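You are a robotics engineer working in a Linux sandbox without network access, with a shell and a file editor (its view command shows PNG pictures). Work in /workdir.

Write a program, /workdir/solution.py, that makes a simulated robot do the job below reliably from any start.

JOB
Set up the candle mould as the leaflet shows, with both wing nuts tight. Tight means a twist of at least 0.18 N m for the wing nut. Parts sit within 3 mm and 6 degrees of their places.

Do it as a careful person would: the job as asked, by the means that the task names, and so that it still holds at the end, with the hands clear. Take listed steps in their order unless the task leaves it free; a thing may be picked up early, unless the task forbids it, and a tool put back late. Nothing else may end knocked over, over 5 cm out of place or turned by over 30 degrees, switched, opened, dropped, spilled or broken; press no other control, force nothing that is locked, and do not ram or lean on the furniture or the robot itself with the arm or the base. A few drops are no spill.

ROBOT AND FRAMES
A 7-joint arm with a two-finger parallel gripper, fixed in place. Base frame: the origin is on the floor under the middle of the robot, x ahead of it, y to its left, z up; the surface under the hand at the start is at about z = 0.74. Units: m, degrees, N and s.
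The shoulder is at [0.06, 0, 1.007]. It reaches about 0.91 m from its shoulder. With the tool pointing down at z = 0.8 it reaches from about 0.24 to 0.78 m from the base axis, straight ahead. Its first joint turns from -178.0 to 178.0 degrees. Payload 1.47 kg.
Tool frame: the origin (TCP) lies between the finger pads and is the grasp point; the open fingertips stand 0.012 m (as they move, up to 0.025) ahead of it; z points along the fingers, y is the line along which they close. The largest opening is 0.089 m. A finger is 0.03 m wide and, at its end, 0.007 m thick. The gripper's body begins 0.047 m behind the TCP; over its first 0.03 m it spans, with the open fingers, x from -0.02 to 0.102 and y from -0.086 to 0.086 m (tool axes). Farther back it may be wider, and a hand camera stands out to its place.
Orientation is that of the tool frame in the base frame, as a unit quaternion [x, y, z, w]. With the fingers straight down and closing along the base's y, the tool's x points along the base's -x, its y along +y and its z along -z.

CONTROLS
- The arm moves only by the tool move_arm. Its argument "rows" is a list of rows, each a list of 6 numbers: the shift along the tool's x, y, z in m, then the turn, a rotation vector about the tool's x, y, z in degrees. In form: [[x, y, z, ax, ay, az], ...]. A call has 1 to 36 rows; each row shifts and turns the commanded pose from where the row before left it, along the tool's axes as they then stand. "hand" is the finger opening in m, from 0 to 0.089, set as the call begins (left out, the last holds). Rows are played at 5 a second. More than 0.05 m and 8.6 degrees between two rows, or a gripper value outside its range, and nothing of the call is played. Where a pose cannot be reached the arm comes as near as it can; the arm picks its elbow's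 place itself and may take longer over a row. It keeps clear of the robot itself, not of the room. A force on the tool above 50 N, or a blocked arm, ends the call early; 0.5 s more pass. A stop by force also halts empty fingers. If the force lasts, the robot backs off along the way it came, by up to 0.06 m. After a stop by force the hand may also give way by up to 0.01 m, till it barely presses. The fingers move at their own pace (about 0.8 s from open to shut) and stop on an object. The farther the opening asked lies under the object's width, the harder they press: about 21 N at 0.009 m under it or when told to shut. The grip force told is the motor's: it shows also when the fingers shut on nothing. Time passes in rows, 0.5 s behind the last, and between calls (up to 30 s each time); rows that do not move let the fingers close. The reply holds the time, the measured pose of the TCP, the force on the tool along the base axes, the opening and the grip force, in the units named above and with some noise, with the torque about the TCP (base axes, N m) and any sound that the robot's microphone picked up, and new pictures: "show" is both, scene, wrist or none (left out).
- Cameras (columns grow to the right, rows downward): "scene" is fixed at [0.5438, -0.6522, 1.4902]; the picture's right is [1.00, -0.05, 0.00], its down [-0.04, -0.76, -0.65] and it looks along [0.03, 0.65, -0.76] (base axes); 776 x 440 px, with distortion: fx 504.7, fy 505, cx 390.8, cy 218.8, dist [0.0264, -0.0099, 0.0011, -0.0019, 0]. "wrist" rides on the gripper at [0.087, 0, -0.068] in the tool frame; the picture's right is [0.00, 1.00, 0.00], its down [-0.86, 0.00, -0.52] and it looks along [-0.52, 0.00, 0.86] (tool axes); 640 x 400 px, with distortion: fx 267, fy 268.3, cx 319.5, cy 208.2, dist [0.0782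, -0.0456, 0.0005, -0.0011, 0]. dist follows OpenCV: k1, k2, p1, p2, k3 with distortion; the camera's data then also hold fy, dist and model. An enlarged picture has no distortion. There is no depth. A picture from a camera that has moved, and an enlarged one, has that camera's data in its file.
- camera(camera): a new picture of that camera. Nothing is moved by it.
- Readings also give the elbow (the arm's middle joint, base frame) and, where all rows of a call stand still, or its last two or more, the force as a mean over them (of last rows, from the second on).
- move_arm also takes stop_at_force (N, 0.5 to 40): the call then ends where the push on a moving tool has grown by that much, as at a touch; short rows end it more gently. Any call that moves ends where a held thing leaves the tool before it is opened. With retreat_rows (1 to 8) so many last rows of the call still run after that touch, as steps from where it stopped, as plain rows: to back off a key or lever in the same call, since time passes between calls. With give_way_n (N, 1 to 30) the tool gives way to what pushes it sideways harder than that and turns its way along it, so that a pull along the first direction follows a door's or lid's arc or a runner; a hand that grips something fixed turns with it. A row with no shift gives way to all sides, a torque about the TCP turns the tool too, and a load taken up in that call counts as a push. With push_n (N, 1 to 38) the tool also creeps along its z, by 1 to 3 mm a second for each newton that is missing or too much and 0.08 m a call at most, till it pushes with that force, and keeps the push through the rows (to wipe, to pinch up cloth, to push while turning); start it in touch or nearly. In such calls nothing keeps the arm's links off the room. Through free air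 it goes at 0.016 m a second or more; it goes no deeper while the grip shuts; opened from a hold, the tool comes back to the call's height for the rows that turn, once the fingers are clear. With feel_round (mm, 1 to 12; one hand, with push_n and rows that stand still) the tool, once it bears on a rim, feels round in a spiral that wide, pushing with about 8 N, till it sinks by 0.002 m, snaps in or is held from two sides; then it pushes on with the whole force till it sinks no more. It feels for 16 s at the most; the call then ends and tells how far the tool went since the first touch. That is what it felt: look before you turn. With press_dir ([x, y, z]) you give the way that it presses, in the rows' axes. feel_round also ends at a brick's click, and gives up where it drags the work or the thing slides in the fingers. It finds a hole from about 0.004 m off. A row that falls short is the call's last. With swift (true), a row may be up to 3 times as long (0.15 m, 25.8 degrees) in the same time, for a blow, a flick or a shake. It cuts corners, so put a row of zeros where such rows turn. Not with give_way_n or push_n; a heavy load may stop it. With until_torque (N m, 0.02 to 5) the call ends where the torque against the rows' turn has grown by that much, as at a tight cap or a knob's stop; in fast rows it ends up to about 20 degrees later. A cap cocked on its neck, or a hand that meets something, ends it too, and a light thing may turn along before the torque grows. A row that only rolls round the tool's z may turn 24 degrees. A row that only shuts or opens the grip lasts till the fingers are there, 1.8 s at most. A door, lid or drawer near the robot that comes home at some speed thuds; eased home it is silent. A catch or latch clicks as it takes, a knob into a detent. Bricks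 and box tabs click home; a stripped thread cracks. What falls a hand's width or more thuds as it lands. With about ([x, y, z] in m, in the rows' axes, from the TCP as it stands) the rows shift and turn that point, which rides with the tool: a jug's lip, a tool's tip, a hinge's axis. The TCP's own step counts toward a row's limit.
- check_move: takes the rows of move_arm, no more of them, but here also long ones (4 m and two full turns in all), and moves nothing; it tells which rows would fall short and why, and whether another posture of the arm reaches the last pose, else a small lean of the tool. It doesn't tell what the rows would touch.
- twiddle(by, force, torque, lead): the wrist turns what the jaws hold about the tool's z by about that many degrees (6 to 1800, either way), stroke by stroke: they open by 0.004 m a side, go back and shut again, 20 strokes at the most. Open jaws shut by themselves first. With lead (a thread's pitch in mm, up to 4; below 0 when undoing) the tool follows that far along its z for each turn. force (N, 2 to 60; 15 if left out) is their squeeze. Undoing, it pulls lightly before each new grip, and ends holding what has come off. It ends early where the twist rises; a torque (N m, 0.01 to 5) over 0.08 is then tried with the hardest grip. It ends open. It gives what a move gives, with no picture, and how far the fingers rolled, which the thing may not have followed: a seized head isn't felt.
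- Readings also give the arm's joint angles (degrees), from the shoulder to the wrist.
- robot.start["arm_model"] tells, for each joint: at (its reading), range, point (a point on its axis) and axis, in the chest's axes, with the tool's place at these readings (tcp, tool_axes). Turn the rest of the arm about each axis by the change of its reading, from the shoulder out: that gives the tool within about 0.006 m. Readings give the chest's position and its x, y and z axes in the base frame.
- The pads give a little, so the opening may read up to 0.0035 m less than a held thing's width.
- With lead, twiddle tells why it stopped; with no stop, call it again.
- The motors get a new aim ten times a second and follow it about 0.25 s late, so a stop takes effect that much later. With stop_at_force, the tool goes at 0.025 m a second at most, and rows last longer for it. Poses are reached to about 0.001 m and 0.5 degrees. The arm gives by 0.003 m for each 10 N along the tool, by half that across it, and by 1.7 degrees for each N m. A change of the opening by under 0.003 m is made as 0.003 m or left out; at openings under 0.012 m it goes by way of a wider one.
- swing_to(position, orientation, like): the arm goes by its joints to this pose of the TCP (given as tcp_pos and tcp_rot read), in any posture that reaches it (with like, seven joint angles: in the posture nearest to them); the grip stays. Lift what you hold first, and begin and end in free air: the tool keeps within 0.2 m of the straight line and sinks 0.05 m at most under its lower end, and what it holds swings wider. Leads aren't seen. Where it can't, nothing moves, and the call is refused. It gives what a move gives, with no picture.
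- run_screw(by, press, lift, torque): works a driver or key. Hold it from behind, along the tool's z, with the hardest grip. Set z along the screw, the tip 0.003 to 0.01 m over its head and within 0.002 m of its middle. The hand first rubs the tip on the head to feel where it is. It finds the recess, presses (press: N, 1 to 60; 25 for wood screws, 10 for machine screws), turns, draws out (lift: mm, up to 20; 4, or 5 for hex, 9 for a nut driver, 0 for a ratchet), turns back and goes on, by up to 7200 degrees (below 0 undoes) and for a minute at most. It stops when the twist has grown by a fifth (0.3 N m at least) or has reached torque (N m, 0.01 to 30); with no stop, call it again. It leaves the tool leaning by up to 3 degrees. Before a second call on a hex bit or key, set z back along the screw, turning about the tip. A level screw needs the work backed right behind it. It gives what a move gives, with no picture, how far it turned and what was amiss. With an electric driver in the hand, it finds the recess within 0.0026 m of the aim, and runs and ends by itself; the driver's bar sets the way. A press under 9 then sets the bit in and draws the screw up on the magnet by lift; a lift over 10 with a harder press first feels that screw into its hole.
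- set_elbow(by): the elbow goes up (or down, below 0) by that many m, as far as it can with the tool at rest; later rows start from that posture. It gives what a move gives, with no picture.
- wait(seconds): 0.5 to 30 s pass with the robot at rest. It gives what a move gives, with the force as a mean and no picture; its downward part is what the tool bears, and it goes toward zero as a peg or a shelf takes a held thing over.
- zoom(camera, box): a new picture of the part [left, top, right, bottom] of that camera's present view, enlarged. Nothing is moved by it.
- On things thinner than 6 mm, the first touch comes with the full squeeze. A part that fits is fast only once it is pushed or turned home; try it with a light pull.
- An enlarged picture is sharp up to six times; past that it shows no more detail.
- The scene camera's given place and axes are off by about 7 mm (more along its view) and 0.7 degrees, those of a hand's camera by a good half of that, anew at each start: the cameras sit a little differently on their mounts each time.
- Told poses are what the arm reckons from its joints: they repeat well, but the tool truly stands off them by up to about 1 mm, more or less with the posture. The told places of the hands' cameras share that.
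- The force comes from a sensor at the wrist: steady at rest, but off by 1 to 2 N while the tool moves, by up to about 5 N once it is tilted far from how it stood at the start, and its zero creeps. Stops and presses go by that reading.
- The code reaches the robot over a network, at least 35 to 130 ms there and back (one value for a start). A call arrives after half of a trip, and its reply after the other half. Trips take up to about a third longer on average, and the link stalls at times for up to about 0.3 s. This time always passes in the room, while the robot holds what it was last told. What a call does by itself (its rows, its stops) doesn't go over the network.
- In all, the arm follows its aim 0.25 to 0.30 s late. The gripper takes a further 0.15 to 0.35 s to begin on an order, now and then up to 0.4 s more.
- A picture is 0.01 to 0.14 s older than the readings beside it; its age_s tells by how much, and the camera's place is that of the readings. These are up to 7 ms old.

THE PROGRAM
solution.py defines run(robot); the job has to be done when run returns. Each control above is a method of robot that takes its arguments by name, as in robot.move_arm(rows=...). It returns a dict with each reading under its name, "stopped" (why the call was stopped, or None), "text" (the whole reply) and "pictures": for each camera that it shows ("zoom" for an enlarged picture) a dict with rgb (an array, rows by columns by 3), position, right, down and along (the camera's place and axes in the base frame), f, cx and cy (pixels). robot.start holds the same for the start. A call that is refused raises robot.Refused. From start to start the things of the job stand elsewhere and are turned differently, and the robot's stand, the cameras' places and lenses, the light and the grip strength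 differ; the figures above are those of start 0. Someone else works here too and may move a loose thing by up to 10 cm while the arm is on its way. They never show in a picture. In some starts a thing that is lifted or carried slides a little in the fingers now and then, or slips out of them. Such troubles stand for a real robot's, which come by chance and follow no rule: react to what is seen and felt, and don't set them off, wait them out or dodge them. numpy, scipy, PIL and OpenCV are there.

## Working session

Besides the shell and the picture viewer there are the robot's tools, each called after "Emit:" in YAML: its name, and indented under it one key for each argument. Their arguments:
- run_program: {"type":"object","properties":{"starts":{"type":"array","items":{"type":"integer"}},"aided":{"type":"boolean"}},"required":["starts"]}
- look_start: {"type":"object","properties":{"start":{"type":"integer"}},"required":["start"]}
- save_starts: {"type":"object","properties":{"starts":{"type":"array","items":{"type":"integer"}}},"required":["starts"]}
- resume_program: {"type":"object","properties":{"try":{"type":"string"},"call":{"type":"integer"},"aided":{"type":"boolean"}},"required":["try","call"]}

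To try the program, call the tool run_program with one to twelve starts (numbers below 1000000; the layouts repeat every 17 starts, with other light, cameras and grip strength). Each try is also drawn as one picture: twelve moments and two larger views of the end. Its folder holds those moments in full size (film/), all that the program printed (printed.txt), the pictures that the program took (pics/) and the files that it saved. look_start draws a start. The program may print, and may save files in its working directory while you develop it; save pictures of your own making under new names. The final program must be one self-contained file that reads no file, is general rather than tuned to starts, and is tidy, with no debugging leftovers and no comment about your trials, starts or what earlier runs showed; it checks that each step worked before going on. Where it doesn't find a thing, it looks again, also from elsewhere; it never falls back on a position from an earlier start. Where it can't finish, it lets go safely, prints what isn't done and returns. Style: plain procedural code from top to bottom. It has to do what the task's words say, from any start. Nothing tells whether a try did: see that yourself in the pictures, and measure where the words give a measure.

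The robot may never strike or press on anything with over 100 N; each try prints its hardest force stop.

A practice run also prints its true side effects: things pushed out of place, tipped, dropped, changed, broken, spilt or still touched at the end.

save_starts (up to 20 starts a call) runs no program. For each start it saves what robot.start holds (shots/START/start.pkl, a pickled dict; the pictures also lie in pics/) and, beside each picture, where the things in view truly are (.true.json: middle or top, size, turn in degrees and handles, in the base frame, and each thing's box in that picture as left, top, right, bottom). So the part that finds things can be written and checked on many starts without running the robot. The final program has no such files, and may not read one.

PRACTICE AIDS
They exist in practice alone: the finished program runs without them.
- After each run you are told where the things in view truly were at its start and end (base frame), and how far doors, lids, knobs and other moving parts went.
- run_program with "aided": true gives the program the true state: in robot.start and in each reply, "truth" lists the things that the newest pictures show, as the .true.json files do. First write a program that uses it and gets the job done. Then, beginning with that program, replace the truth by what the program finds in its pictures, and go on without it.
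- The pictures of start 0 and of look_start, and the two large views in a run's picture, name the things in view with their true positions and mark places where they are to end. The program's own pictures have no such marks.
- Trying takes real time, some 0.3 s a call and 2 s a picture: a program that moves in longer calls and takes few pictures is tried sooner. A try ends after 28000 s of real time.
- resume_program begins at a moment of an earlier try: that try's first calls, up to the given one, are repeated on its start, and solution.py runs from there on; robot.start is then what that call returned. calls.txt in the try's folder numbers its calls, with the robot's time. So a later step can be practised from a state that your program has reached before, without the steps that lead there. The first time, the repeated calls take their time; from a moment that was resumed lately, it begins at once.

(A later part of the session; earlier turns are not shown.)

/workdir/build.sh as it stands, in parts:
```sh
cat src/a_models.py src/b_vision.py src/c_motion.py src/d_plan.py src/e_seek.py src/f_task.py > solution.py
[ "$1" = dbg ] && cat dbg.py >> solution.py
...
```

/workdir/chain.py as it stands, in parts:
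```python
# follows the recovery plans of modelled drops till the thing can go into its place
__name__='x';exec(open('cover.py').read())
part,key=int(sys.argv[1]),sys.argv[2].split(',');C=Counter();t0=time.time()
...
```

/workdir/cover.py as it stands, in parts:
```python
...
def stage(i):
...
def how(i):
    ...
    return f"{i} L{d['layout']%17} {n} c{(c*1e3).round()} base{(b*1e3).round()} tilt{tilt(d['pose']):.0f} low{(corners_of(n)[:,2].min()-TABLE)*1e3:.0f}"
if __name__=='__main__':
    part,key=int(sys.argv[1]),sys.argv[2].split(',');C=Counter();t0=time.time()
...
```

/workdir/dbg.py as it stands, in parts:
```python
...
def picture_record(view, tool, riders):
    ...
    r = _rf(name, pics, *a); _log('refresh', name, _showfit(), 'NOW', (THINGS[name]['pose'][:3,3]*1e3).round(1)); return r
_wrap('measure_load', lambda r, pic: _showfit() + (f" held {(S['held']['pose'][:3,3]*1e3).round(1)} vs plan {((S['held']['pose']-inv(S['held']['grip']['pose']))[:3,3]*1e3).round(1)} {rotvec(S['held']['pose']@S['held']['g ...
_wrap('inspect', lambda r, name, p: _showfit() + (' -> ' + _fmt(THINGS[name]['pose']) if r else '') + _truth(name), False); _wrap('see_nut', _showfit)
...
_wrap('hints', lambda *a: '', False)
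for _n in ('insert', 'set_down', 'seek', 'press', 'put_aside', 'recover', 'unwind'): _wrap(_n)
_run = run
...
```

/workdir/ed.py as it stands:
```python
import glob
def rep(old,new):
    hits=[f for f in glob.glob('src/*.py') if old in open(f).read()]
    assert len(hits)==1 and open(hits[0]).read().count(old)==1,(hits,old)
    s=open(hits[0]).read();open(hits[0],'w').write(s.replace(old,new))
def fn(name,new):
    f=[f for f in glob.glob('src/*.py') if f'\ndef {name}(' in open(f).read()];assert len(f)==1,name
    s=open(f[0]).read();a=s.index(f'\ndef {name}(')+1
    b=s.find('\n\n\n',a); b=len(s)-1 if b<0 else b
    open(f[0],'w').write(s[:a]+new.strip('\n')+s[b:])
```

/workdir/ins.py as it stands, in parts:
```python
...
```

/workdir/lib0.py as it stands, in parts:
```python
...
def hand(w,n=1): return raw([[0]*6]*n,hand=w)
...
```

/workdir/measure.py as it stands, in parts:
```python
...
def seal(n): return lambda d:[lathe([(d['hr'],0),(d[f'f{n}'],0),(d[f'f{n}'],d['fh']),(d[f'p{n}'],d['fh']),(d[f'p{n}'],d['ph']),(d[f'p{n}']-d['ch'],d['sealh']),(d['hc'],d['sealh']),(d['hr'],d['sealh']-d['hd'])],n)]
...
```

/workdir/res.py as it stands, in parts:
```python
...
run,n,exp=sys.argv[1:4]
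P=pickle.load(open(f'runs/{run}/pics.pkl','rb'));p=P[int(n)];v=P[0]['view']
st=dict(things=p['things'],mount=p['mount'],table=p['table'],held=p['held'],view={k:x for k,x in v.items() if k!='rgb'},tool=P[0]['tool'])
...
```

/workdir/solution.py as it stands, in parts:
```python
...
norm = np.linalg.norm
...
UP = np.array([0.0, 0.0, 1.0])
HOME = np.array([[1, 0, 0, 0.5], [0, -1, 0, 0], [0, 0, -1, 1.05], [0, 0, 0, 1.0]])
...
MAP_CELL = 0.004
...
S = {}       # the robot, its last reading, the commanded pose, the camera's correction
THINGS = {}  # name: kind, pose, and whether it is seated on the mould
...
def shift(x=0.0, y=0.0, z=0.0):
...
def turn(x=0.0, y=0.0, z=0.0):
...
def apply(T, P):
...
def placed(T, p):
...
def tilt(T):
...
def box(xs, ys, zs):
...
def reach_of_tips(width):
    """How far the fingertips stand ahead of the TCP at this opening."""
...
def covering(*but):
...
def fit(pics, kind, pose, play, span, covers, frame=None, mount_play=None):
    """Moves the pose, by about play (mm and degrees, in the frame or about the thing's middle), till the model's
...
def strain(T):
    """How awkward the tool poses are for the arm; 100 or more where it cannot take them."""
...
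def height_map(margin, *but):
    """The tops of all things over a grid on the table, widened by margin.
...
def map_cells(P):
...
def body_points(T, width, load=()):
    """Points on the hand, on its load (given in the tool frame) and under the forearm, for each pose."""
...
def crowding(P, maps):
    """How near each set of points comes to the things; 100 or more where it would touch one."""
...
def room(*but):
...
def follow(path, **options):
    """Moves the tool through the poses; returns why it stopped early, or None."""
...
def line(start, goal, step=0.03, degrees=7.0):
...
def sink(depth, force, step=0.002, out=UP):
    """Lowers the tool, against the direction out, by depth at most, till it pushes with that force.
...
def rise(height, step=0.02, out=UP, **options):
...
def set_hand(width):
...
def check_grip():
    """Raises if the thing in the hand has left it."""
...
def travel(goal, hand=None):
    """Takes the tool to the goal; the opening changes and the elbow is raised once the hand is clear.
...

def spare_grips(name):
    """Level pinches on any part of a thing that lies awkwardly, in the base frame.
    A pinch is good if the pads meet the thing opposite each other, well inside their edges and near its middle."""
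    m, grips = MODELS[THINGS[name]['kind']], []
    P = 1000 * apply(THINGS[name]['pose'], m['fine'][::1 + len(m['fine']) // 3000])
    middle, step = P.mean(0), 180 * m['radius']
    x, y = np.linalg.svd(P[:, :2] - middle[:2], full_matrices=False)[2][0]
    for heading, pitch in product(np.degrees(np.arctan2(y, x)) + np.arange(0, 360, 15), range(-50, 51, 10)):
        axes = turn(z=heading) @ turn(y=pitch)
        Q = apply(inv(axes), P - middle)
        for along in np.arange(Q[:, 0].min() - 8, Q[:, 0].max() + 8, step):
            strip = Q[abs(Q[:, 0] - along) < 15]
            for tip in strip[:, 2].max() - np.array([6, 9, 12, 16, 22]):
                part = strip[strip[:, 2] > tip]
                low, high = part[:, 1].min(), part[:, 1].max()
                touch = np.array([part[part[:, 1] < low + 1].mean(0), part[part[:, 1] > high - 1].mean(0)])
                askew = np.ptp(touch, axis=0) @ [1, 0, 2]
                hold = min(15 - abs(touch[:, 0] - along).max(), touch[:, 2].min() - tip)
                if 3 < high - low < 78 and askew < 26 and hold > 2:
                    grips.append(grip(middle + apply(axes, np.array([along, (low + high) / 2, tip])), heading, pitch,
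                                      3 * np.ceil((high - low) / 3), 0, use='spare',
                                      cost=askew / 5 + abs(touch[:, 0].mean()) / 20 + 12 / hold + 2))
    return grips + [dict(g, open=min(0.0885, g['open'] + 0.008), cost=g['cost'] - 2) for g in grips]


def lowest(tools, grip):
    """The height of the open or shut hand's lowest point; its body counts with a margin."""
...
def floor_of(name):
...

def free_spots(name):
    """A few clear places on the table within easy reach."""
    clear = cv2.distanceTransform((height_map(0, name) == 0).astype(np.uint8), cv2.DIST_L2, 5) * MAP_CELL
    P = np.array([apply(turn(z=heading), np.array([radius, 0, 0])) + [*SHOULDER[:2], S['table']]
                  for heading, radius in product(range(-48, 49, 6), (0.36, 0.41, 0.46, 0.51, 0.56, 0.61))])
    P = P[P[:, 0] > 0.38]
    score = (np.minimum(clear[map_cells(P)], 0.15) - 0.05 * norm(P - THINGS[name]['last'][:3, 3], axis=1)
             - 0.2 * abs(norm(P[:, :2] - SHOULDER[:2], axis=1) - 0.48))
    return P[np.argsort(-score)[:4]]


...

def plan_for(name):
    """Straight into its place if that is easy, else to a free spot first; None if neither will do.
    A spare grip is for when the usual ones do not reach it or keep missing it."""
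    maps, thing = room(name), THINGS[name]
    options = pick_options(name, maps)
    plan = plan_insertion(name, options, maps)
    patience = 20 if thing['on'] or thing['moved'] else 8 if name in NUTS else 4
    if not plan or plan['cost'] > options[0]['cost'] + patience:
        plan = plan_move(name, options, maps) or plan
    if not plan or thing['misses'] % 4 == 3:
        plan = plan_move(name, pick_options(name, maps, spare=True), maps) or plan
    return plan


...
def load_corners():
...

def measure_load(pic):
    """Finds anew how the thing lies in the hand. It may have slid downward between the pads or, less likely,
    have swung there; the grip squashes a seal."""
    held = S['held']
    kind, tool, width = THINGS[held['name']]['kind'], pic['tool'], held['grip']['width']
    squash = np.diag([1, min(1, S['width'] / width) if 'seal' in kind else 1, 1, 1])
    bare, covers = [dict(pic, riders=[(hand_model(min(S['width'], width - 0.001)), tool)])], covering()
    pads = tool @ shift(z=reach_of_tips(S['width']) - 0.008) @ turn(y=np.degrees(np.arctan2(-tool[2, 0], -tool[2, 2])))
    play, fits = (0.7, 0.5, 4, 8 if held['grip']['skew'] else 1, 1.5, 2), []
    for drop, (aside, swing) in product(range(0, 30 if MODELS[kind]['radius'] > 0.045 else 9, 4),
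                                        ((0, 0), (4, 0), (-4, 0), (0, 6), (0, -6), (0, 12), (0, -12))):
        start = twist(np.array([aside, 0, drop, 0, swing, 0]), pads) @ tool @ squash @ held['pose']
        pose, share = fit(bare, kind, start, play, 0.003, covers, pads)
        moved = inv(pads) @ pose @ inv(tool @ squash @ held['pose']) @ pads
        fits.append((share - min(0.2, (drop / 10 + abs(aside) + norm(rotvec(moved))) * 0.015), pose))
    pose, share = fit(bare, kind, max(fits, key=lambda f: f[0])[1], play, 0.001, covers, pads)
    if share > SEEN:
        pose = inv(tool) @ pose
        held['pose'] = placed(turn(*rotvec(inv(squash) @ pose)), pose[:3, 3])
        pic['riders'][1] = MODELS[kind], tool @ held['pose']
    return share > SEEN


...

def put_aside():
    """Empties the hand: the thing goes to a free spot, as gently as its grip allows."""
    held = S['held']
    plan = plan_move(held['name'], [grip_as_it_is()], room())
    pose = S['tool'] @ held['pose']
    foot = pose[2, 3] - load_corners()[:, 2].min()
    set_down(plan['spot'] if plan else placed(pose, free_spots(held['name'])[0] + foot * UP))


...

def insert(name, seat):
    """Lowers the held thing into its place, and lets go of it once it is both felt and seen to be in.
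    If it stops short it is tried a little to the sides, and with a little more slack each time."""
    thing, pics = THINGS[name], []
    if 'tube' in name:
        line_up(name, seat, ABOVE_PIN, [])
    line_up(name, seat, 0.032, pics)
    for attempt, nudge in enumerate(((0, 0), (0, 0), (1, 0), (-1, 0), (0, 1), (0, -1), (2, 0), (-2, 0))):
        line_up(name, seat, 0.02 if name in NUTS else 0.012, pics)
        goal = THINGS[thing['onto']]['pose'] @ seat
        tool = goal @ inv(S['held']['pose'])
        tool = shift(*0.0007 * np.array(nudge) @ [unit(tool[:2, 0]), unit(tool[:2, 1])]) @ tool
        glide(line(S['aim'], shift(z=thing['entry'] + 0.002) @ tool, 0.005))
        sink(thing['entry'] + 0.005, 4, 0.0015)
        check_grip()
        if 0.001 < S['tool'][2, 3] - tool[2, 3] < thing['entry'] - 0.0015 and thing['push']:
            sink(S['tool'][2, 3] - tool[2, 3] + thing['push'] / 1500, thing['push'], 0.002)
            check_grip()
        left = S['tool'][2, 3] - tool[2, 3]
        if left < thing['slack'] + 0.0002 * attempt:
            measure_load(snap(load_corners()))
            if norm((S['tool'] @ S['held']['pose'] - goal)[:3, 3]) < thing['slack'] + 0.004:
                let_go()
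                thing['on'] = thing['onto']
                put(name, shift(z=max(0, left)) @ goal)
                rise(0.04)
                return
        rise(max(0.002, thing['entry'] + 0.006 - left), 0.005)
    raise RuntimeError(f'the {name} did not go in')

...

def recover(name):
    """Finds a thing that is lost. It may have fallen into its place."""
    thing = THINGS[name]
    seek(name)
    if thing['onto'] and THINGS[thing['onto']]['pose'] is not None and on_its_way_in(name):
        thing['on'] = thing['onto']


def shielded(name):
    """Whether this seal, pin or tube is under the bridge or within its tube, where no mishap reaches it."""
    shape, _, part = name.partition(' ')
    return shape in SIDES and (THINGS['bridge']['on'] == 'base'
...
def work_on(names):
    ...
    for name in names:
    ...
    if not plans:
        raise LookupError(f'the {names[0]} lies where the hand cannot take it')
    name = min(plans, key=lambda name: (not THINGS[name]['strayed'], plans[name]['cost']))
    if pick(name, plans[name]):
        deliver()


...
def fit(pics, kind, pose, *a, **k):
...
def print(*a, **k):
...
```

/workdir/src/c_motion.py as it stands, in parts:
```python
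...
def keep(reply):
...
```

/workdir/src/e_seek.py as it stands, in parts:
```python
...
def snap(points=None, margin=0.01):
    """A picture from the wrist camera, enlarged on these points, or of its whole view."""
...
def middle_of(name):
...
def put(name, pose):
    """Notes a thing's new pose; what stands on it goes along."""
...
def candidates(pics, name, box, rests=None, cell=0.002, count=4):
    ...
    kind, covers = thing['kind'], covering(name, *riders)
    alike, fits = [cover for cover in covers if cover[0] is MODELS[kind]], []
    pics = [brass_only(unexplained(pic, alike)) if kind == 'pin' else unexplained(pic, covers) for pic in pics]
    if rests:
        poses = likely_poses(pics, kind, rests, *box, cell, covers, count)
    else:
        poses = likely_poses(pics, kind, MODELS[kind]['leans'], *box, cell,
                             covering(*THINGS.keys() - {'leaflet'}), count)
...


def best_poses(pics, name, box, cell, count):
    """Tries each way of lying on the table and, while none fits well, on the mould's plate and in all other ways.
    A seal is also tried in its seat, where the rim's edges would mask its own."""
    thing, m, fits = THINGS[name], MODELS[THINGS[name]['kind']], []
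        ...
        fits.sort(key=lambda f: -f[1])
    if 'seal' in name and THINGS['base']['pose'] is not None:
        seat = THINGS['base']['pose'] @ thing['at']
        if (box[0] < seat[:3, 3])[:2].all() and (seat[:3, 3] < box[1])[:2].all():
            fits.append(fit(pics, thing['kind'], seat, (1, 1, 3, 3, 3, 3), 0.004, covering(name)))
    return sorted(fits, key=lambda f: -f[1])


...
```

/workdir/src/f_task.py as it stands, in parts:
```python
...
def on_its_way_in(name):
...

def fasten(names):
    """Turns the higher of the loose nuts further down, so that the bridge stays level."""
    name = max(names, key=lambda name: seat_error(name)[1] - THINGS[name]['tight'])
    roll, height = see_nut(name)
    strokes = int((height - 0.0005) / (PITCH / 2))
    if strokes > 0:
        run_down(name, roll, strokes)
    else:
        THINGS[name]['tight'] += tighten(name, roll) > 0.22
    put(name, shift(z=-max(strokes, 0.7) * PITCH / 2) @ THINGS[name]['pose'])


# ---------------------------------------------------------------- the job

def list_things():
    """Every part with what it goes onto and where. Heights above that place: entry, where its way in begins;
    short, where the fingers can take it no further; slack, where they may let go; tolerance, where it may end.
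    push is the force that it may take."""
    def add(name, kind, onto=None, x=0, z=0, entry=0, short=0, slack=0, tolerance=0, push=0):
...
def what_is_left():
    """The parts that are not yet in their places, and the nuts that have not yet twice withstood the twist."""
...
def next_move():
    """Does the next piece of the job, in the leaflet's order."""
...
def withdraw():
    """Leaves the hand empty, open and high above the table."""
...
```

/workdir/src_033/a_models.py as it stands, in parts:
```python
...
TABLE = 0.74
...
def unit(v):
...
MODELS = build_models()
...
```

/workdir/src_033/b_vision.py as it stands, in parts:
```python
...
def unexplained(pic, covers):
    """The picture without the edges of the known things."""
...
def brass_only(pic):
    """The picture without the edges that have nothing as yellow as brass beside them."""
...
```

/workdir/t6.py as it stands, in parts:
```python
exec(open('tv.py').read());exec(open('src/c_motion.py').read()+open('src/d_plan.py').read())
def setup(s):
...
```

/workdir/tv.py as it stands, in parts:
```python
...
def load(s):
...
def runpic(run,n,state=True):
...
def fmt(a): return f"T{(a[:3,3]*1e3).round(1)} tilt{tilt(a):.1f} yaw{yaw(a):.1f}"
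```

View /workdir/m.png

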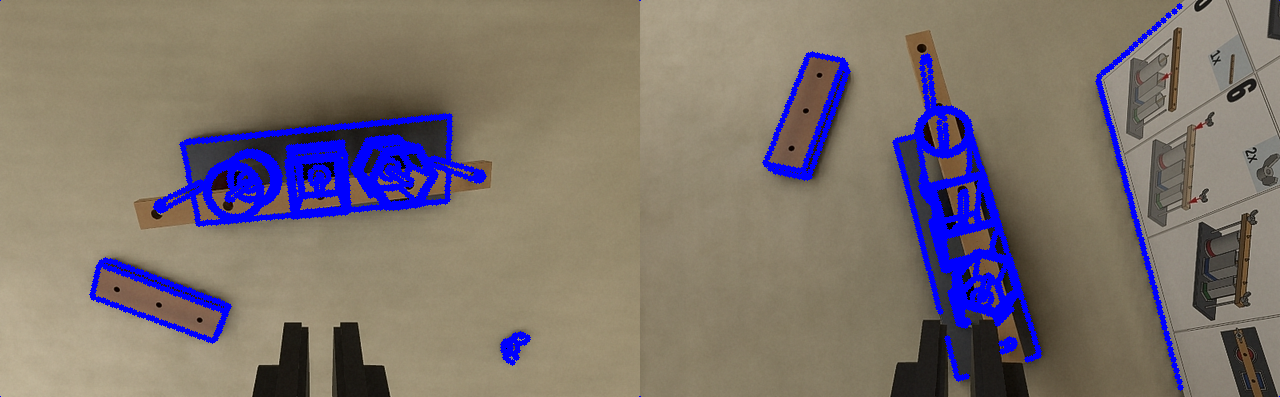

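```bash
cd /workdir && cp -r src src_034 && python3 - <<'E'
from ed import *
rep('''    alike, fits = [cover for cover in covers if cover[0] is MODELS[kind]], []
    pics = [brass_only(unexplained(pic, alike)) if kind == 'pin' else unexplained(pic, covers) for pic in pics]
''','''    alike, fits = [cover for cover in covers if cover[0] is MODELS[kind]], []
    if kind == 'pin':
        pics = [brass_only(unexplained(pic, alike)) for pic in pics]
    elif rests or kind != 'bridge':
        pics = [unexplained(pic, covers) for pic in pics]
''')
E
export OMP_NUM_THREADS=1 OPENBLAS_NUM_THREADS=1
(timeout 550 python3 ins.py src_034 bridge > o1.txt 2>&1 &) ; timeout 550 python3 ins.py src bridge > o2.txt 2>&1; sleep 5; paste o1.txt <(cut -d'|' -f2 o2.txt) | cut -c1-150
```

```text
026 131 77 T 0.86 | 0.82 [673 230 750] [-1.  -0.2  0. ] 1s	 0.82 [673 230 750] [-1.  -0.2  0. ] 1s
026 133 92 T 0.88 | 0.87 [700 -42 750] [ 1.  -0.3 -0. ] 1s	 0.87 [700 -42 750] [ 1.  -0.3 -0. ] 1s
026 134 81 T 0.76 | 0.79 [723  -9 747] [ 0. -0.  1.] 1s	 0.79 [723  -9 747] [ 0. -0.  1.] 1s
026 136 93 T 0.83 | 0.84 [823 107 750] [-1.   0.2 -0. ] 1s	 0.84 [823 107 750] [-1.   0.2 -0. ] 1s
026 137 77 T 0.77 | 0.77 [799  -9 750] [ 1.   0.1 -0. ] 1s	 0.77 [799  -9 750] [ 1.   0.1 -0. ] 1s
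027 143 87 T 0.84 | 0.83 [ 690 -113  747] [0. 0. 1.] 1s	 0.83 [ 690 -113  747] [0. 0. 1.] 1s
028 146 96 T 0.93 | 0.84 [689  65 747] [ 0. -0.  1.] 1s	 0.84 [689  65 747] [ 0. -0.  1.] 1s
028 147 94 T 0.82 | 0.74 [668  43 765] [-0.1  1.   0.2] 6s	 0.73 [686  44 763] [-0.1  1.   0. ] 6s
028 147 109 T 0.86 | 0.80 [670  38 765] [-0.   0.9  0.4] 6s	 0.43 [655  12 777] [-1.  -0.   0.1] 6s
028 147 116 T 0.86 | 0.77 [ 432 -260  750] [0.1 1.  0. ] 1s	 0.77 [ 432 -260  750] [0.1 1.  0. ] 1s
028 147 123 T 0.93 | 0.93 [ 440 -265  750] [-0.7 -0.7  0. ] 1s	 0.93 [ 440 -265  750] [-0.7 -0.7  0. ] 1s
028 147 130 T 0.93 | 0.92 [ 442 -264  750] [-0.8 -0.7  0. ] 1s	 0.92 [ 442 -264  750] [-0.8 -0.7  0. ] 1s
028 147 137 T 0.94 | 0.94 [ 438 -262  750] [0.4 0.9 0. ] 1s	 0.94 [ 438 -262  750] [0.4 0.9 0. ] 1s
028 147 144 T 0.95 | 0.95 [ 439 -263  750] [0.5 0.9 0. ] 1s	 0.95 [ 439 -263  750] [0.5 0.9 0. ] 1s
028 147 151 T 0.93 | 0.93 [ 439 -264  750] [-0.6 -0.8  0. ] 1s	 0.93 [ 439 -264  750] [-0.6 -0.8  0. ] 1s
028 147 158 T 0.94 | 0.94 [ 440 -263  750] [ 0.7  0.7 -0. ] 1s	 0.94 [ 440 -263  750] [ 0.7  0.7 -0. ] 1s
028 147 165 T 0.93 | 0.93 [ 440 -265  750] [-0.8 -0.7  0. ] 1s	 0.93 [ 440 -265  750] [-0.8 -0.7  0. ] 1s
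028 147 172 T 0.94 | 0.94 [ 439 -259  750] [-0.4 -0.9 -0. ] 1s	 0.94 [ 439 -259  750] [-0.4 -0.9 -0. ] 1s
028 147 179 T 0.95 | 0.95 [ 440 -263  750] [-0.5 -0.9 -0. ] 1s	 0.95 [ 440 -263  750] [-0.5 -0.9 -0. ] 1s
028 147 186 T 0.92 | 0.92 [ 441 -262  750] [ 0.6  0.8 -0. ] 1s	 0.92 [ 441 -262  750] [ 0.6  0.8 -0. ] 1s
028 147 193 T 0.93 | 0.94 [ 441 -263  750] [ 0.7  0.7 -0. ] 1s	 0.94 [ 441 -263  750] [ 0.7  0.7 -0. ] 1s
028 147 200 T 0.93 | 0.94 [ 441 -265  750] [ 0.8  0.6 -0. ] 1s	 0.94 [ 441 -265  750] [ 0.8  0.6 -0. ] 1s
028 147 207 T 0.94 | 0.94 [ 438 -260  750] [0.4 0.9 0. ] 1s	 0.94 [ 438 -260  750] [0.4 0.9 0. ] 1s
028 147 214 T 0.95 | 0.95 [ 442 -260  750] [0.5 0.8 0. ] 1s	 0.95 [ 442 -260  750] [0.5 0.8 0. ] 1s
028 147 221 T 0.93 | 0.93 [ 439 -263  750] [ 0.6  0.8 -0. ] 1s	 0.93 [ 439 -263  750] [ 0.6  0.8 -0. ] 1s
028 147 228 T 0.93 | 0.93 [ 443 -261  750] [-0.7 -0.7  0. ] 1s	 0.93 [ 443 -261  750] [-0.7 -0.7  0. ] 1s
028 147 235 T 0.93 | 0.94 [ 442 -263  750] [ 0.8  0.6 -0. ] 1s	 0.94 [ 442 -263  750] [ 0.8  0.6 -0. ] 1s
028 147 242 T 0.95 | 0.95 [ 431 -274  747] [ 0. -0.  1.] 1s	 0.95 [ 431 -274  747] [ 0. -0.  1.] 1s
028 148 86 T 0.84 | 0.81 [533 307 761] [ 0.1  1.  -0. ] 6s	 0.85 [533 307 761] [ 0.1  1.  -0. ] 6s
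028 148 93 T 0.86 | 0.86 [408 300 749] [-0.6  0.8  0. ] 1s	 0.86 [408 300 749] [-0.6  0.8  0. ] 1s
028 148 102 T 0.89 | 0.88 [409 299 749] [-0.8  0.6  0. ] 1s	 0.88 [409 299 749] [-0.8  0.6  0. ] 1s
028 148 109 T 0.90 | 0.91 [406 297 749] [ 0.5 -0.8  0. ] 1s	 0.91 [406 297 749] [ 0.5 -0.8  0. ] 1s
028 148 116 T 0.86 | 0.87 [391 316 749] [-0.7  0.7  0. ] 1s	 0.87 [391 316 749] [-0.7  0.7  0. ] 1s
028 148 123 T 0.92 | 0.92 [404 298 749] [-0.5  0.9 -0. ] 1s	 0.92 [404 298 749] [-0.5  0.9 -0. ] 1s
028 148 130 T 0.86 | 0.88 [407 300 749] [ 0.6 -0.8 -0. ] 1s	 0.88 [407 300 749] [ 0.6 -0.8 -0. ] 1s
028 148 139 T 0.89 | 0.90 [410 300 749] [ 0.8 -0.6 -0. ] 1s	 0.90 [410 300 749] [ 0.8 -0.6 -0. ] 1s
028 148 146 T 0.90 | 0.91 [407 297 749] [-0.5  0.8 -0. ] 1s	 0.91 [407 297 749] [-0.5  0.8 -0. ] 1s
028 148 153 T 0.94 | 0.94 [390 321 746] [-0.  0.  1.] 1s	 0.94 [390 321 746] [-0.  0.  1.] 1s
028 149 90 T 0.92 | 0.84 [703  97 747] [ 0. -0.  1.] 1s	 0.84 [703  97 747] [ 0. -0.  1.] 1s
028 150 91 T 0.90 | 0.80 [698 -53 811] [0.  0.7 0.7] 6s	 0.63 [691 -50 799] [ 0.4 -0.9 -0.1] 5s
028 153 104 T 0.91 | 0.91 [663 454 747] [-0.  0.  1.] 1s	 0.91 [663 454 747] [-0.  0.  1.] 1s
028 153 111 T 0.92 | 0.91 [558 435 747] [0. 0. 1.] 1s	 0.91 [558 435 747] [0. 0. 1.] 1s
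029 158 90 T 0.95 | 0.94 [ 403 -111  747] [ 0. -0.  1.] 1s	 0.94 [ 403 -111  747] [ 0. -0.  1.] 1s
029 158 139 T 0.95 | 0.96 [ 402 -111  747] [ 0. -0.  1.] 1s	 0.96 [ 402 -111  747] [ 0. -0.  1.] 1s
029 158 216 T 0.95 | 0.95 [ 403 -112  747] [ 0. -0.  1.] 1s	 0.95 [ 403 -112  747] [ 0. -0.  1.] 1s
032 170 102 F 0.09 | 0.11 [517 250 781] [ 1.   0.  -0.1] 5s	 0.24 [524 227 761] [-1.   0.1  0. ] 5s
032 170 104 F 0.08 | 0.15 [290 390 793] [-0.7  0.7 -0. ] 5s	 0.15 [290 390 793] [-0.7  0.7 -0. ] 5s
032 170 107 F 0.07 | 0.32 [267 273 790] [-0.9  0.   0.4] 5s	 0.32 [267 273 790] [-0.9  0.   0.4] 5s
032 170 116 T 0.90 | 0.89 [802 122 746] [-0.  0.  1.] 1s	 0.89 [802 122 746] [-0.  0.  1.] 1s
032 171 122 T 0.92 | 0.82 [ 702 -245  749] [-0.8 -0.6  0. ] 1s	 0.82 [ 702 -245  749] [-0.8 -0.6  0. ] 1s
032 171 132 T 0.94 | 0.95 [ 468 -305  746] [-0.  0.  1.] 1s	 0.95 [ 468 -305  746] [-0.  0.  1.] 1s
032 172 108 T 0.85 | 0.78 [652  18 764] [-0. -1.  0.] 6s	 0.85 [652  18 764] [-0. -1.  0.] 6s
032 172 117 T 0.89 | 0.88 [ 426 -279  750] [ 0.6  0.8 -0. ] 1s	 0.88 [ 426 -279  750] [ 0.6  0.8 -0. ] 1s
032 172 124 T 0.93 | 0.93 [ 428 -276  747] [ 0. -0.  1.] 1s	 0.93 [ 428 -276  747] [ 0. -0.  1.] 1s
032 172 131 T 0.92 | 0.92 [ 349 -217  747] [-0.  0.  1.] 1s	 0.92 [ 349 -217  747] [-0.  0.  1.] 1s
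032 174 148 T 0.92 | 0.87 [635 -56 766] [-0.1 -1.  -0.1] 6s	 0.92 [635 -56 766] [-0.1 -1.  -0.1] 6s
032 174 159 T 0.93 | 0.87 [650 -50 765] [ 0.2 -1.  -0. ] 6s	 0.93 [650 -50 765] [-0.2  1.   0. ] 6s
032 174 168 T 0.92 | 0.89 [615 -58 765] [-0.  1.  0.] 2s	 0.89 [615 -58 765] [-0.  1.  0.] 2s
032 174 175 T 0.96 | 0.96 [ 458 -234  747] [0. 0. 1.] 1s	 0.96 [ 458 -234  747] [0. 0. 1.] 1s
032 176 186 T 0.77 | 0.81 [515 170 750] [ 1.   0.2 -0. ] 1s	 0.81 [515 170 750] [ 1.   0.2 -0. ] 1s
032 176 195 T 0.85 | 0.85 [353 277 747] [-0. -0.  1.] 1s	 0.85 [353 277 747] [-0. -0.  1.] 1s
032 177 114 T 0.82 | 0.81 [673 -89 747] [0. 0. 1.] 1s	 0.81 [673 -89 747] [0. 0. 1.] 1s
033 178 101 T 0.93 | 0.93 [505 313 747] [ 0. -0.  1.] 1s	 0.93 [505 313 747] [ 0. -0.  1.] 1s
033 179 153 F 0.28 | 0.77 [648  95 764] [0.2 0.3 0.9] 6s	 0.81 [648  95 764] [0.2 0.3 0.9] 6s
033 179 157 T 0.58 | 0.53 [656  99 782] [-0.2 -1.  -0.1] 6s	 0.56 [656  99 781] [-0.2 -1.  -0.1] 6s
033 179 167 T 0.62 | 0.47 [649  97 760] [-0.1 -1.   0.2] 6s	 0.48 [649  97 760] [-0.1 -1.   0.2] 6s
033 179 178 T 0.94 | 0.94 [362  70 748] [0. 0. 1.] 1s	 0.94 [362  70 748] [0. 0. 1.] 1s
033 181 106 T 0.86 | 0.85 [749   6 747] [0. 0. 1.] 1s	 0.85 [749   6 747] [0. 0. 1.] 1s
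033 182 93 T 0.60 | 0.50 [557 318 736] [-0.3 -0.9  0. ] 6s	 0.55 [554 320 777] [-0.3 -0.9  0.2] 6s
033 183 110 T 0.92 | 0.88 [702  88 746] [0. 0. 1.] 1s	 0.88 [702  88 746] [0. 0. 1.] 1s
034 173 129 T 0.92 | 0.91 [398 -23 747] [-0.  0.  1.] 1s	 0.91 [398 -23 747] [-0.  0.  1.] 1s
034 179 113 T 0.91 | 0.87 [650  98 765] [-0.1 -1.   0. ] 6s	 0.91 [650  98 765] [-0.1 -1.   0. ] 6s
034 179 122 T 0.89 | 0.86 [669 111 762] [-0.1  1.   0. ] 6s	 0.88 [669 111 762] [ 0.1 -1.  -0. ] 6s
034 179 129 T 0.83 | 0.84 [394 316 750] [ 0.8 -0.7  0. ] 1s	 0.84 [394 316 750] [ 0.8 -0.7  0. ] 1s
034 179 136 T 0.94 | 0.94 [396 313 747] [0. 0. 1.] 1s	 0.94 [396 313 747] [0. 0. 1.] 1s
034 300 101 T 0.85 | 0.84 [667  -4 746] [ 0. -0.  1.] 1s	 0.84 [667  -4 746] [ 0. -0.  1.] 1s
034 301 97 T 0.94 | 0.81 [693 232 747] [0. 0. 1.] 1s	 0.81 [693 232 747] [0. 0. 1.] 1s
034 301 106 T 0.82 | 0.75 [463 295 747] [ 0. -0.  1.] 1s	 0.75 [463 295 747] [ 0. -0.  1.] 1s
034 303 99 T 0.87 | 0.80 [669 -23 765] [-0.1 -1.   0.2] 6s	 0.88 [669 -23 765] [-0.1 -1.   0.2] 6s
034 303 108 T 0.92 | 0.90 [398 385 750] [-0.6  0.8 -0. ] 1s	 0.90 [398 385 750] [-0.6  0.8 -0. ] 1s
034 303 115 T 0.90 | 0.91 [409 376 747] [0. 0. 1.] 1s	 0.91 [409 376 747] [0. 0. 1.] 1s
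034 303 125 F 0.19 | 0.62 [604 -51 873] [-0.1 -0.1  1. ] 6s	 0.68 [624 -59 859] [-1.   0.  -0.2] 6s
034 303 129 F 0.15 | 0.58 [657 -69 750] [-1.  0. -0.] 6s	 0.60 [653 -41 768] [ 1. -0.  0.] 6s
034 303 131 F 0.14 | 0.18 [681 -59 761] [1.  0.2 0. ] 5s	 0.18 [678 -59 742] [1.  0.3 0. ] 6s
034 303 133 F 0.08 | 0.09 [691  45 790] [ 1.  -0.1 -0. ] 6s	 0.10 [690  61 790] [-0.9  0.3  0.1] 6s
034 303 144 F 0.20 | 0.39 [657 -60 750] [-1.  0. -0.] 6s	 0.40 [659 -41 775] [-0.9  0.  -0.3] 6s
034 303 148 F 0.20 | 0.77 [467 607 731] [ 0.  -1.  -0.1] 5s	 0.77 [467 607 731] [ 0.  -1.  -0.1] 5s
034 303 150 T 0.71 | 0.70 [798 604 750] [-0.  -1.  -0.2] 5s	 0.70 [798 604 750] [-0.  -1.  -0.2] 5s
```

```bash
cd /workdir && cp src_034/e_seek.py src/e_seek.py && cat > e10.py <<'E'
from ed import *
# seat trial for every part
rep('''    A seal is also tried in its seat, where the rim's edges would mask its own."""''',
    '''    A part is also tried on its way into its place, where the mould's edges would mask its own."""''')
rep('''    if 'seal' in name and THINGS['base']['pose'] is not None:
        seat = THINGS['base']['pose'] @ thing['at']
        if (box[0] < seat[:3, 3])[:2].all() and (seat[:3, 3] < box[1])[:2].all():
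            fits.append(fit(pics, thing['kind'], seat, (1, 1, 3, 3, 3, 3), 0.004, covering(name)))
''','''    if thing['onto'] and THINGS[thing['onto']]['pose'] is not None:
        seat = THINGS[thing['onto']]['pose'] @ thing['at']
        if (box[0] < seat[:3, 3])[:2].all() and (seat[:3, 3] < box[1])[:2].all():
            fits += [fit(pics, thing['kind'], shift(z=z) @ seat, (1, 1, 3, 3, 3, 3), 0.004, covering(name))
                     for z in np.arange(0, thing['entry'], 0.007)]
''')
# staged push, upward slides
rep('''def measure_load(pic):
    """Finds anew how the thing lies in the hand. It may have slid downward between the pads or, less likely,
    have swung there; the grip squashes a seal."""''','''def measure_load(pic, pushed=False):
    """Finds anew how the thing lies in the hand. It may have slid downward between the pads, or upward if it was
    pushed, or, less likely, have swung there; the grip squashes a seal."""''')
rep("product(range(0, 30 if MODELS","product(range(-8 * pushed, 30 if MODELS")
rep("(drop / 10 + abs(aside)","(abs(drop) / 10 + abs(aside)")
rep('''        if 0.001 < S['tool'][2, 3] - tool[2, 3] < thing['entry'] - 0.0015 and thing['push']:
            sink(S['tool'][2, 3] - tool[2, 3] + thing['push'] / 1500, thing['push'], 0.002)
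            check_grip()
        left = S['tool'][2, 3] - tool[2, 3]
        if left < thing['slack'] + 0.0002 * attempt:
            measure_load(snap(load_corners()))
''','''        pushed = thing['push'] > 0 and 0.001 < S['tool'][2, 3] - tool[2, 3] < thing['entry'] - 0.0015
        if pushed:
            push_in(tool[2, 3], thing['push'])
        left = S['tool'][2, 3] - tool[2, 3]
        if left < thing['slack'] + 0.0002 * attempt:
            measure_load(snap(load_corners()), pushed)
''')
rep('''def insert(name, seat):''','''def push_in(height, force):
    """Pushes the held thing on till the tool is down at that height; the aim leads it more and more as the arm gives."""
    for lead in np.array([0.2, 0.6, 1]) * force / 1500:
        stopped = sink(S['aim'][2, 3] - height + lead, force)
        check_grip()
        if stopped or S['tool'][2, 3] < height + 0.001:
            return


def insert(name, seat):''')
# lodged thing
rep('''def recover(name):
    """Finds a thing that is lost. It may have fallen into its place."""
    thing = THINGS[name]
''','''def recover(name):
    """Finds a thing that is lost. It may have fallen into its place.
    If the fingers will not shut, it has lodged behind them and is let out over a free spot."""
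    thing = THINGS[name]
    if S['mishap'] and not S['held']:
        travel(HOME, hand=0.0)
        if S['width'] > 0.003:
            thing['last'] = shift(*free_spots(name)[0])
            travel(placed(HOME, thing['last'][:3, 3] + 0.035 * UP))
            set_hand(0.088)
''')
# fingertip push
rep('''def free_spots(name):
    """A few clear places on the table within easy reach."""
    clear = cv2.distanceTransform((height_map(0, name) == 0).astype(np.uint8), cv2.DIST_L2, 5) * MAP_CELL
''','''def clearance(name):
    """Over the table's grid, the distance to the nearest thing but this one."""
    return cv2.distanceTransform((height_map(0, name) == 0).astype(np.uint8), cv2.DIST_L2, 5) * MAP_CELL


def free_spots(name):
    """A few clear places on the table within easy reach."""
''')
rep("score = (np.minimum(clear[map_cells(P)], 0.15)","score = (np.minimum(clearance(name)[map_cells(P)], 0.15)")
rep('''def spare_grips(name):''','''def long_way(P):
    """The heading along which points spread the most."""
    x, y = np.linalg.svd(P[:, :2] - P[:, :2].mean(0), full_matrices=False)[2][0]
    return np.degrees(np.arctan2(y, x))


def spare_grips(name):''')
rep('''    x, y = np.linalg.svd(P[:, :2] - middle[:2], full_matrices=False)[2][0]
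    for heading, pitch in product(np.degrees(np.arctan2(y, x)) + np.arange(0, 360, 15), range(-50, 51, 10)):''',
'''    for heading, pitch in product(long_way(P) + np.arange(0, 360, 15), range(-50, 51, 10)):''')
rep('''def plan_for(name):''','''def plan_shove(name):
    """The easiest way to shove the thing into the open with the shut fingertips: the tool's pose behind it
    and its shift from there, or None."""
    P, middle = apply(THINGS[name]['pose'], MODELS[THINGS[name]['kind']]['coarse']), middle_of(name)
    bare, clear, maps, plans = height_map(0, name), clearance(name), (room(), room(name)), []
    hands = np.array([turn(*lean) @ turn(x=180) @ turn(z=roll) @ shift(z=-reach_of_tips(0))
                      for lean in product((0, -20, 20), (0, -20, 20, 40)) for roll in range(0, 360, 90)])
    for heading in long_way(P) + np.arange(0, 360, 15):
        Q, ahead = apply(turn(z=-heading), P - middle), turn(z=heading)[:3, 0]
        Q = Q[abs(Q[:, 1]) < 0.012]
        rear = Q[Q[:, 0] < Q[:, 0].min() + 0.01].min(0)
        tools = shift(*middle + (rear[0] - 0.025) * ahead) @ turn(z=heading) @ hands
        tools[:, 2, 3] += (max(floor_of(name) + 0.003, middle[2] + rear[2]) - lowest(tools, dict(width=0, open=0)))
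        cost = strain(tools) + crowding(body_points(tools, 0), maps[0]) + ((180 - tilt(tools)) / 35) ** 2
        for way in np.arange(0.02, 0.21, 0.02)[:, None] * ahead:
            if cost.min() >= 100 or (P[:, 2] < bare[map_cells(P + way)] - 0.002).mean() > 0.02:
                break
            tools, cost = tools[cost < 100], cost[cost < 100]
            moved = shift(*way) @ tools
            cost = np.maximum(cost, strain(moved) + crowding(body_points(moved, 0), maps[1]))
            end = middle + way - 0.015 * ahead
            worth = 200 * min(clear[map_cells(end)], 0.06) - 30 * max(0.2, norm(end[:2] - [0.55, 0])) - 10 * norm(way)
            if cost.min() < 100 and norm(way) > 0.03:
                plans.append((cost.min() - worth, tools[np.argmin(cost)], way))
    return min(plans, key=lambda plan: plan[0])[1:] if plans else None


def plan_for(name):''')
rep('''def put_aside():''','''def shove(name):
    """Shoves a thing that no grip reaches into the open, where it has to be found anew."""
    plan = plan_shove(name)
    if not plan:
        raise LookupError(f'the {name} lies where the hand cannot take it')
    tool, way = plan
    travel(shift(z=0.03) @ tool, hand=0.0)
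    if not sink(0.03, 4, 0.004):
        follow(line(S['aim'], shift(*way) @ S['aim'], 0.005), stop_at_force=6)
    put(name, shift(*(S['tool'] - tool)[:2, 3]) @ THINGS[name]['pose'])
    THINGS[name]['pose'] = None
    rise(0.05)


def put_aside():''')
rep('''        raise LookupError(f'the {names[0]} lies where the hand cannot take it')
''','''        return shove(names[0])
''')
E
python3 e10.py && sh build.sh && awk 'length>120' solution.py; cat > q7.py <<'E'
from tv import *
p=runpic('034_start300',103)
print(fmt(THINGS['bridge']['pose']))
t=time.time();r=plan_shove('bridge');print(time.time()-t,r and (fmt(r[0]),r[0][:3,2],r[0][:3,0],r[1]))
if r:
    put('bridge',shift(*r[1]*0.9)@THINGS['bridge']['pose']);pl=plan_for('bridge');print(pl and (pl['use'],pl['cost']))
E
python3 q7.py
```

```text
1764 solution.py
    """Pushes the held thing on till the tool is down at that height; the aim leads it more and more as the arm gives."""
T[667.3  -3.9 739.8] tilt0.2 yaw91.1
0.3256237506866455 ('T[ 670.5 -170.   770.3] tilt160.0 yaw-88.9', array([-0.007,  0.342, -0.94 ]), array([ 0.018, -0.94 , -0.342]), array([-0.001,  0.04 ,  0.   ]))
('spare', np.float64(12.899502388933376))
```

```bash
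cd /workdir && cat >> q7.py <<'E'
p=runpic('034_start300',103)
src=open('src/d_plan.py').read();a=src.index('def plan_shove');b=src.index('def plan_for')
exec(src[a:b].replace("                plans.append(","                print(round(heading),round(norm(way),2),round(cost.min(),1),round(worth,1),len(cost))\n                plans.append("))
plan_shove('bridge')
E
python3 q7.py | tail -40
```

```text
T[667.3  -3.9 739.8] tilt0.2 yaw91.1
0.38128137588500977 ('T[ 670.5 -170.   770.3] tilt160.0 yaw-88.9', array([-0.007,  0.342, -0.94 ]), array([ 0.018, -0.94 , -0.342]), array([-0.001,  0.04 ,  0.   ]))
('spare', np.float64(12.899502388933376))
91 0.04 3.3 -2.4 11
91 0.06 4.2 -2.6 7
91 0.08 5.1 -2.8 5
91 0.1 5.1 -3.0 3
91 0.12 5.1 -3.2 3
91 0.14 5.1 -3.4 3
91 0.16 5.1 -3.3 3
91 0.18 5.1 -0.9 3
271 0.04 4.9 -2.4 6
271 0.06 5.1 -1.8 4
```

```bash
cd /workdir && python3 - <<'E'
from ed import *
rep("plans.append((cost.min() - worth,","plans.append((cost.min() / 3 - worth,")
rep('''    """Pushes the held thing on till the tool is down at that height; the aim leads it more and more as the arm gives."""''','''    """Pushes the held thing on till the tool is down at that height; the aim leads more and more as the arm gives."""''')
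E
python3 q7.py | head -3
cat > cover2.py <<'E'
import sys
exec(open('cover.py').read().split("if __name__")[0])
part=int(sys.argv[1]);C=Counter();t0=time.time()
for i in range(part,len(D),2):
    if time.time()-t0>520: print('cut at',i,len(D)); break
    n=stage(i);k=n.split()[-1]
    if on_its_way_in(n): continue
    maps=room(n)
    if plan_for(n): C[k,'ok']+=1; continue
    r=plan_shove(n)
    if not r: C[k,'none']+=1; print(how(i),'no shove',flush=True); continue
    h=how(i);T=shift(*r[1]-0.012*unit(r[1]))@THINGS[n]['pose']
    if height_map(0,n)[map_cells(apply(T,MODELS[THINGS[n]['kind']]['coarse']))].max()==0: T[2,3]-=apply(T,MODELS[THINGS[n]['kind']]['V'])[:,2].min()-TABLE
    put(n,T);p=plan_for(n);C[k,'shove',bool(p)]+=1
    print(h,(r[1]*1e3).round(),p and p['use'],flush=True)
print(sorted(C.items()))
E
export OMP_NUM_THREADS=1 OPENBLAS_NUM_THREADS=1; (timeout 570 python3 cover2.py 0 > o1.txt 2>&1 &); timeout 570 python3 cover2.py 1 > o2.txt 2>&1; sleep 3; cat o1.txt o2.txt | cut -c1-220
```

```text
T[667.3  -3.9 739.8] tilt0.2 yaw91.1
0.3489809036254883 ('T[ 678.3 -153.4  771.2] tilt151.7 yaw-85.3', array([-0.329, -0.341, -0.881]), array([ 0.078, -0.939,  0.335]), array([-0.003,  0.18 ,  0.   ]))
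('final', np.float64(4.933277228647855))
676 L14 second nut c[ 604. -203.  747.] base[152.  -0.   7.] tilt118 low-0 no shove
680 L14 second nut c[ 602. -202.  749.] base[151.  -2.   9.] tilt81 low-0 no shove
786 L16 bridge c[-928.   50. 1703.] base[   -0. -1535.   961.] tilt52 low951 no shove
[(('bridge', 'none'), 1), (('bridge', 'ok'), 42), (('nut', 'none'), 2), (('nut', 'ok'), 151), (('pin', 'ok'), 43), (('seal', 'ok'), 94), (('tube', 'ok'), 31)]
505 L10 bridge c[1411.  -24.  747.] base[ 74. 806.   8.] tilt180 low-0 no shove
553 L11 bridge c[2608.    2. 1778.] base[   0. 2004. 1036.] tilt177 low1030 no shove
[(('bridge', 'none'), 2), (('bridge', 'ok'), 40), (('nut', 'ok'), 153), (('pin', 'ok'), 40), (('seal', 'ok'), 98), (('tube', 'ok'), 29)]
```

```bash
cd /workdir && python3 - <<'E'
from ed import *
rep("for lean in product((0, -20, 20), (0, -20, 20, 40)) for","for lean in product((0, -18, 18, -36, 36), (0, -20, 20)) for")
rep('''            if cost.min() >= 100 or (P[:, 2] < bare[map_cells(P + way)] - 0.002).mean() > 0.02:
''','''            before, after = ((P[:, 2] < bare[map_cells(at)] - 0.002).mean() for at in (P, P + way))
            if cost.min() >= 100 or after > before + 0.03:
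''')
E
python3 q7.py | head -3; cat > q8.py <<'E'
exec(open('cover.py').read().split("if __name__")[0])
for i in (676,680):
    n=stage(i);r=plan_shove(n);print(how(i),r and (fmt(r[0]),r[1]))
    if r:
        put(n,shift(*r[1]-0.012*unit(r[1]))@THINGS[n]['pose']);p=plan_for(n);print(p and p['use'])
E
python3 q8.py
```

```text
T[667.3  -3.9 739.8] tilt0.2 yaw91.1
0.39197731018066406 ('T[ 677.6 -153.4  771. ] tilt153.1 yaw-2.1', array([-0.296, -0.342, -0.892]), array([ 0.952, -0.035, -0.303]), array([-0.003,  0.18 ,  0.   ]))
('final', np.float64(4.933277228647855))
676 L14 second nut c[ 604. -203.  747.] base[152.  -0.   7.] tilt118 low-0 ('T[ 636.8 -224.5  777.5] tilt138.8 yaw-95.3', array([-0.117,  0.026,  0.   ]))
move
680 L14 second nut c[ 602. -202.  749.] base[151.  -2.   9.] tilt81 low-0 ('T[ 636.4 -222.8  777.5] tilt138.8 yaw-93.5', array([-0.118,  0.023,  0.   ]))
final
```

```bash
cd /workdir && cat > mkres.py <<'E'
import sys,pickle,base64,zlib,os
run,n,moves,mishap=sys.argv[1],int(sys.argv[2]),int(sys.argv[3]),int(sys.argv[4])
c=pickle.load(open(f'runs/{run}/pics.pkl','rb'))[n]
import numpy as np
def plain(a):
    if isinstance(a,np.ndarray): return f'np.array({a.tolist()})'
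    if isinstance(a,dict): return '{'+','.join(f'{k!r}:{plain(v)}' for k,v in a.items())+'}'
    if isinstance(a,np.generic): return repr(a.item())
    return repr(a)
os.system('cat src/a_models.py src/b_vision.py src/c_motion.py src/d_plan.py src/e_seek.py src/f_task.py > solution.py')
open('solution.py','a').write(f'''
def fasten(names):
    for n in names: THINGS[n]['tight'] = 2
def run(robot):
    list_things()
    for k, t in {plain(c['things'])}.items(): THINGS[k].update(t)
    S.update(robot=robot, held={plain(c['held'])}, mishap={bool(mishap)}, surveys=0, table={float(c['table'])}, mount_error={plain(c['mount'])})
    keep(robot.start); S['aim'] = S['tool']
    S['lens'] = picture_record(robot.camera(camera='wrist')['pictures']['wrist'], S['tool'], [])
    for _ in range({moves}):
        if not any(what_is_left()): break
        try: next_move()
        except (RuntimeError, ValueError, robot.Refused) as trouble:
            print('trying again:', trouble); S['mishap'] = True
        except LookupError as trouble:
            print('giving up:', trouble); break
    withdraw(); print(what_is_left())
'''+open('dbg.py').read())
print('call',c['call'],c['held'] and c['held']['name'])
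E
sed -i "s/'put_aside', 'recover', 'unwind')/'put_aside', 'recover', 'unwind', 'shove', 'push_in')/" dbg.py; sed -i 's/lambda r, pic: _showfit/lambda r, pic, *a: _showfit/' dbg.py; sed -i 's/unwind}/unwind\\|shove}/' lg.sh; python3 mkres.py 034_start300 103 7 0; sed -n 328,331p runs/034_start300/calls.txt
```

```text
call 330 None
328 617.2 s zoom
329 621.2 s move_arm
330 621.2 s zoom
331 625.0 s move_arm
```

Emit:
resume_program:
  try: "034_start300"
  call: 329
  aided: true

```text
start 300: the program ran to its end; ended at 773 s after 74 calls; force stops 0; side effects: none; picture: runs/035_start300/film.png
truly, at the start (base frame, m): round seal middle [0.608, -0.394, 0.752], turned -19.0 degrees; round mould tube middle [0.738, 0.256, 0.78], turned -22.0 degrees; wick pin middle [0.55, 0.287, 0.797], turned 123.0 degrees; square seal middle [0.707, -0.144, 0.752], turned 41.0 degrees; square mould tube middle [0.68, 0.349, 0.78], turned -16.0 degrees; wick pin middle [0.577, 0.246, 0.797], turned 123.0 degrees; six-sided seal middle [0.402, -0.264, 0.752], turned -93.0 degrees; six-sided mould tube middle [0.851, 0.288, 0.78], turned 123.0 degrees; wick pin middle [0.605, 0.204, 0.797], turned 123.0 degrees; wick bridge middle [0.727, 0.041, 0.747], turned -80.0 degrees; wing nut middle [0.488, -0.114, 0.748], turned -26.0 degrees; wing nut middle [0.596, -0.203, 0.748], turned -84.0 degrees
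truly, at the end (base frame, m): round seal middle [0.606, 0.068, 0.767], turned 88.0 degrees; round mould tube middle [0.606, 0.068, 0.811], turned 32.0 degrees; wick pin middle [0.606, -0.067, 0.821], turned 31.0 degrees; square seal middle [0.605, 0.001, 0.767], turned -90.0 degrees; square mould tube middle [0.605, 0.001, 0.811], turned 90.0 degrees; wick pin middle [0.605, 0.001, 0.821], turned 150.0 degrees; six-sided seal middle [0.605, -0.067, 0.767], turned 30.0 degrees; six-sided mould tube middle [0.606, -0.068, 0.811], turned -29.0 degrees; wick pin middle [0.606, 0.069, 0.821], turned -146.0 degrees; wick bridge middle [0.605, 0.001, 0.858], turned 90.0 degrees; wing nut middle [0.605, 0.119, 0.881], turned 15.0 degrees; wing nut middle [0.605, -0.119, 0.881], turned 180.0 degrees; mould base middle [0.605, 0.0, 0.81], turned -90.0 degrees; pin block middle [0.577, 0.246, 0.748], turned -57.0 degrees; leaflet middle [0.89, -0.009, 0.873], turned -94.0 degrees
([], [])
calls 74 pics 22 cpu 20 time 772.5 [] [2, 2]
```

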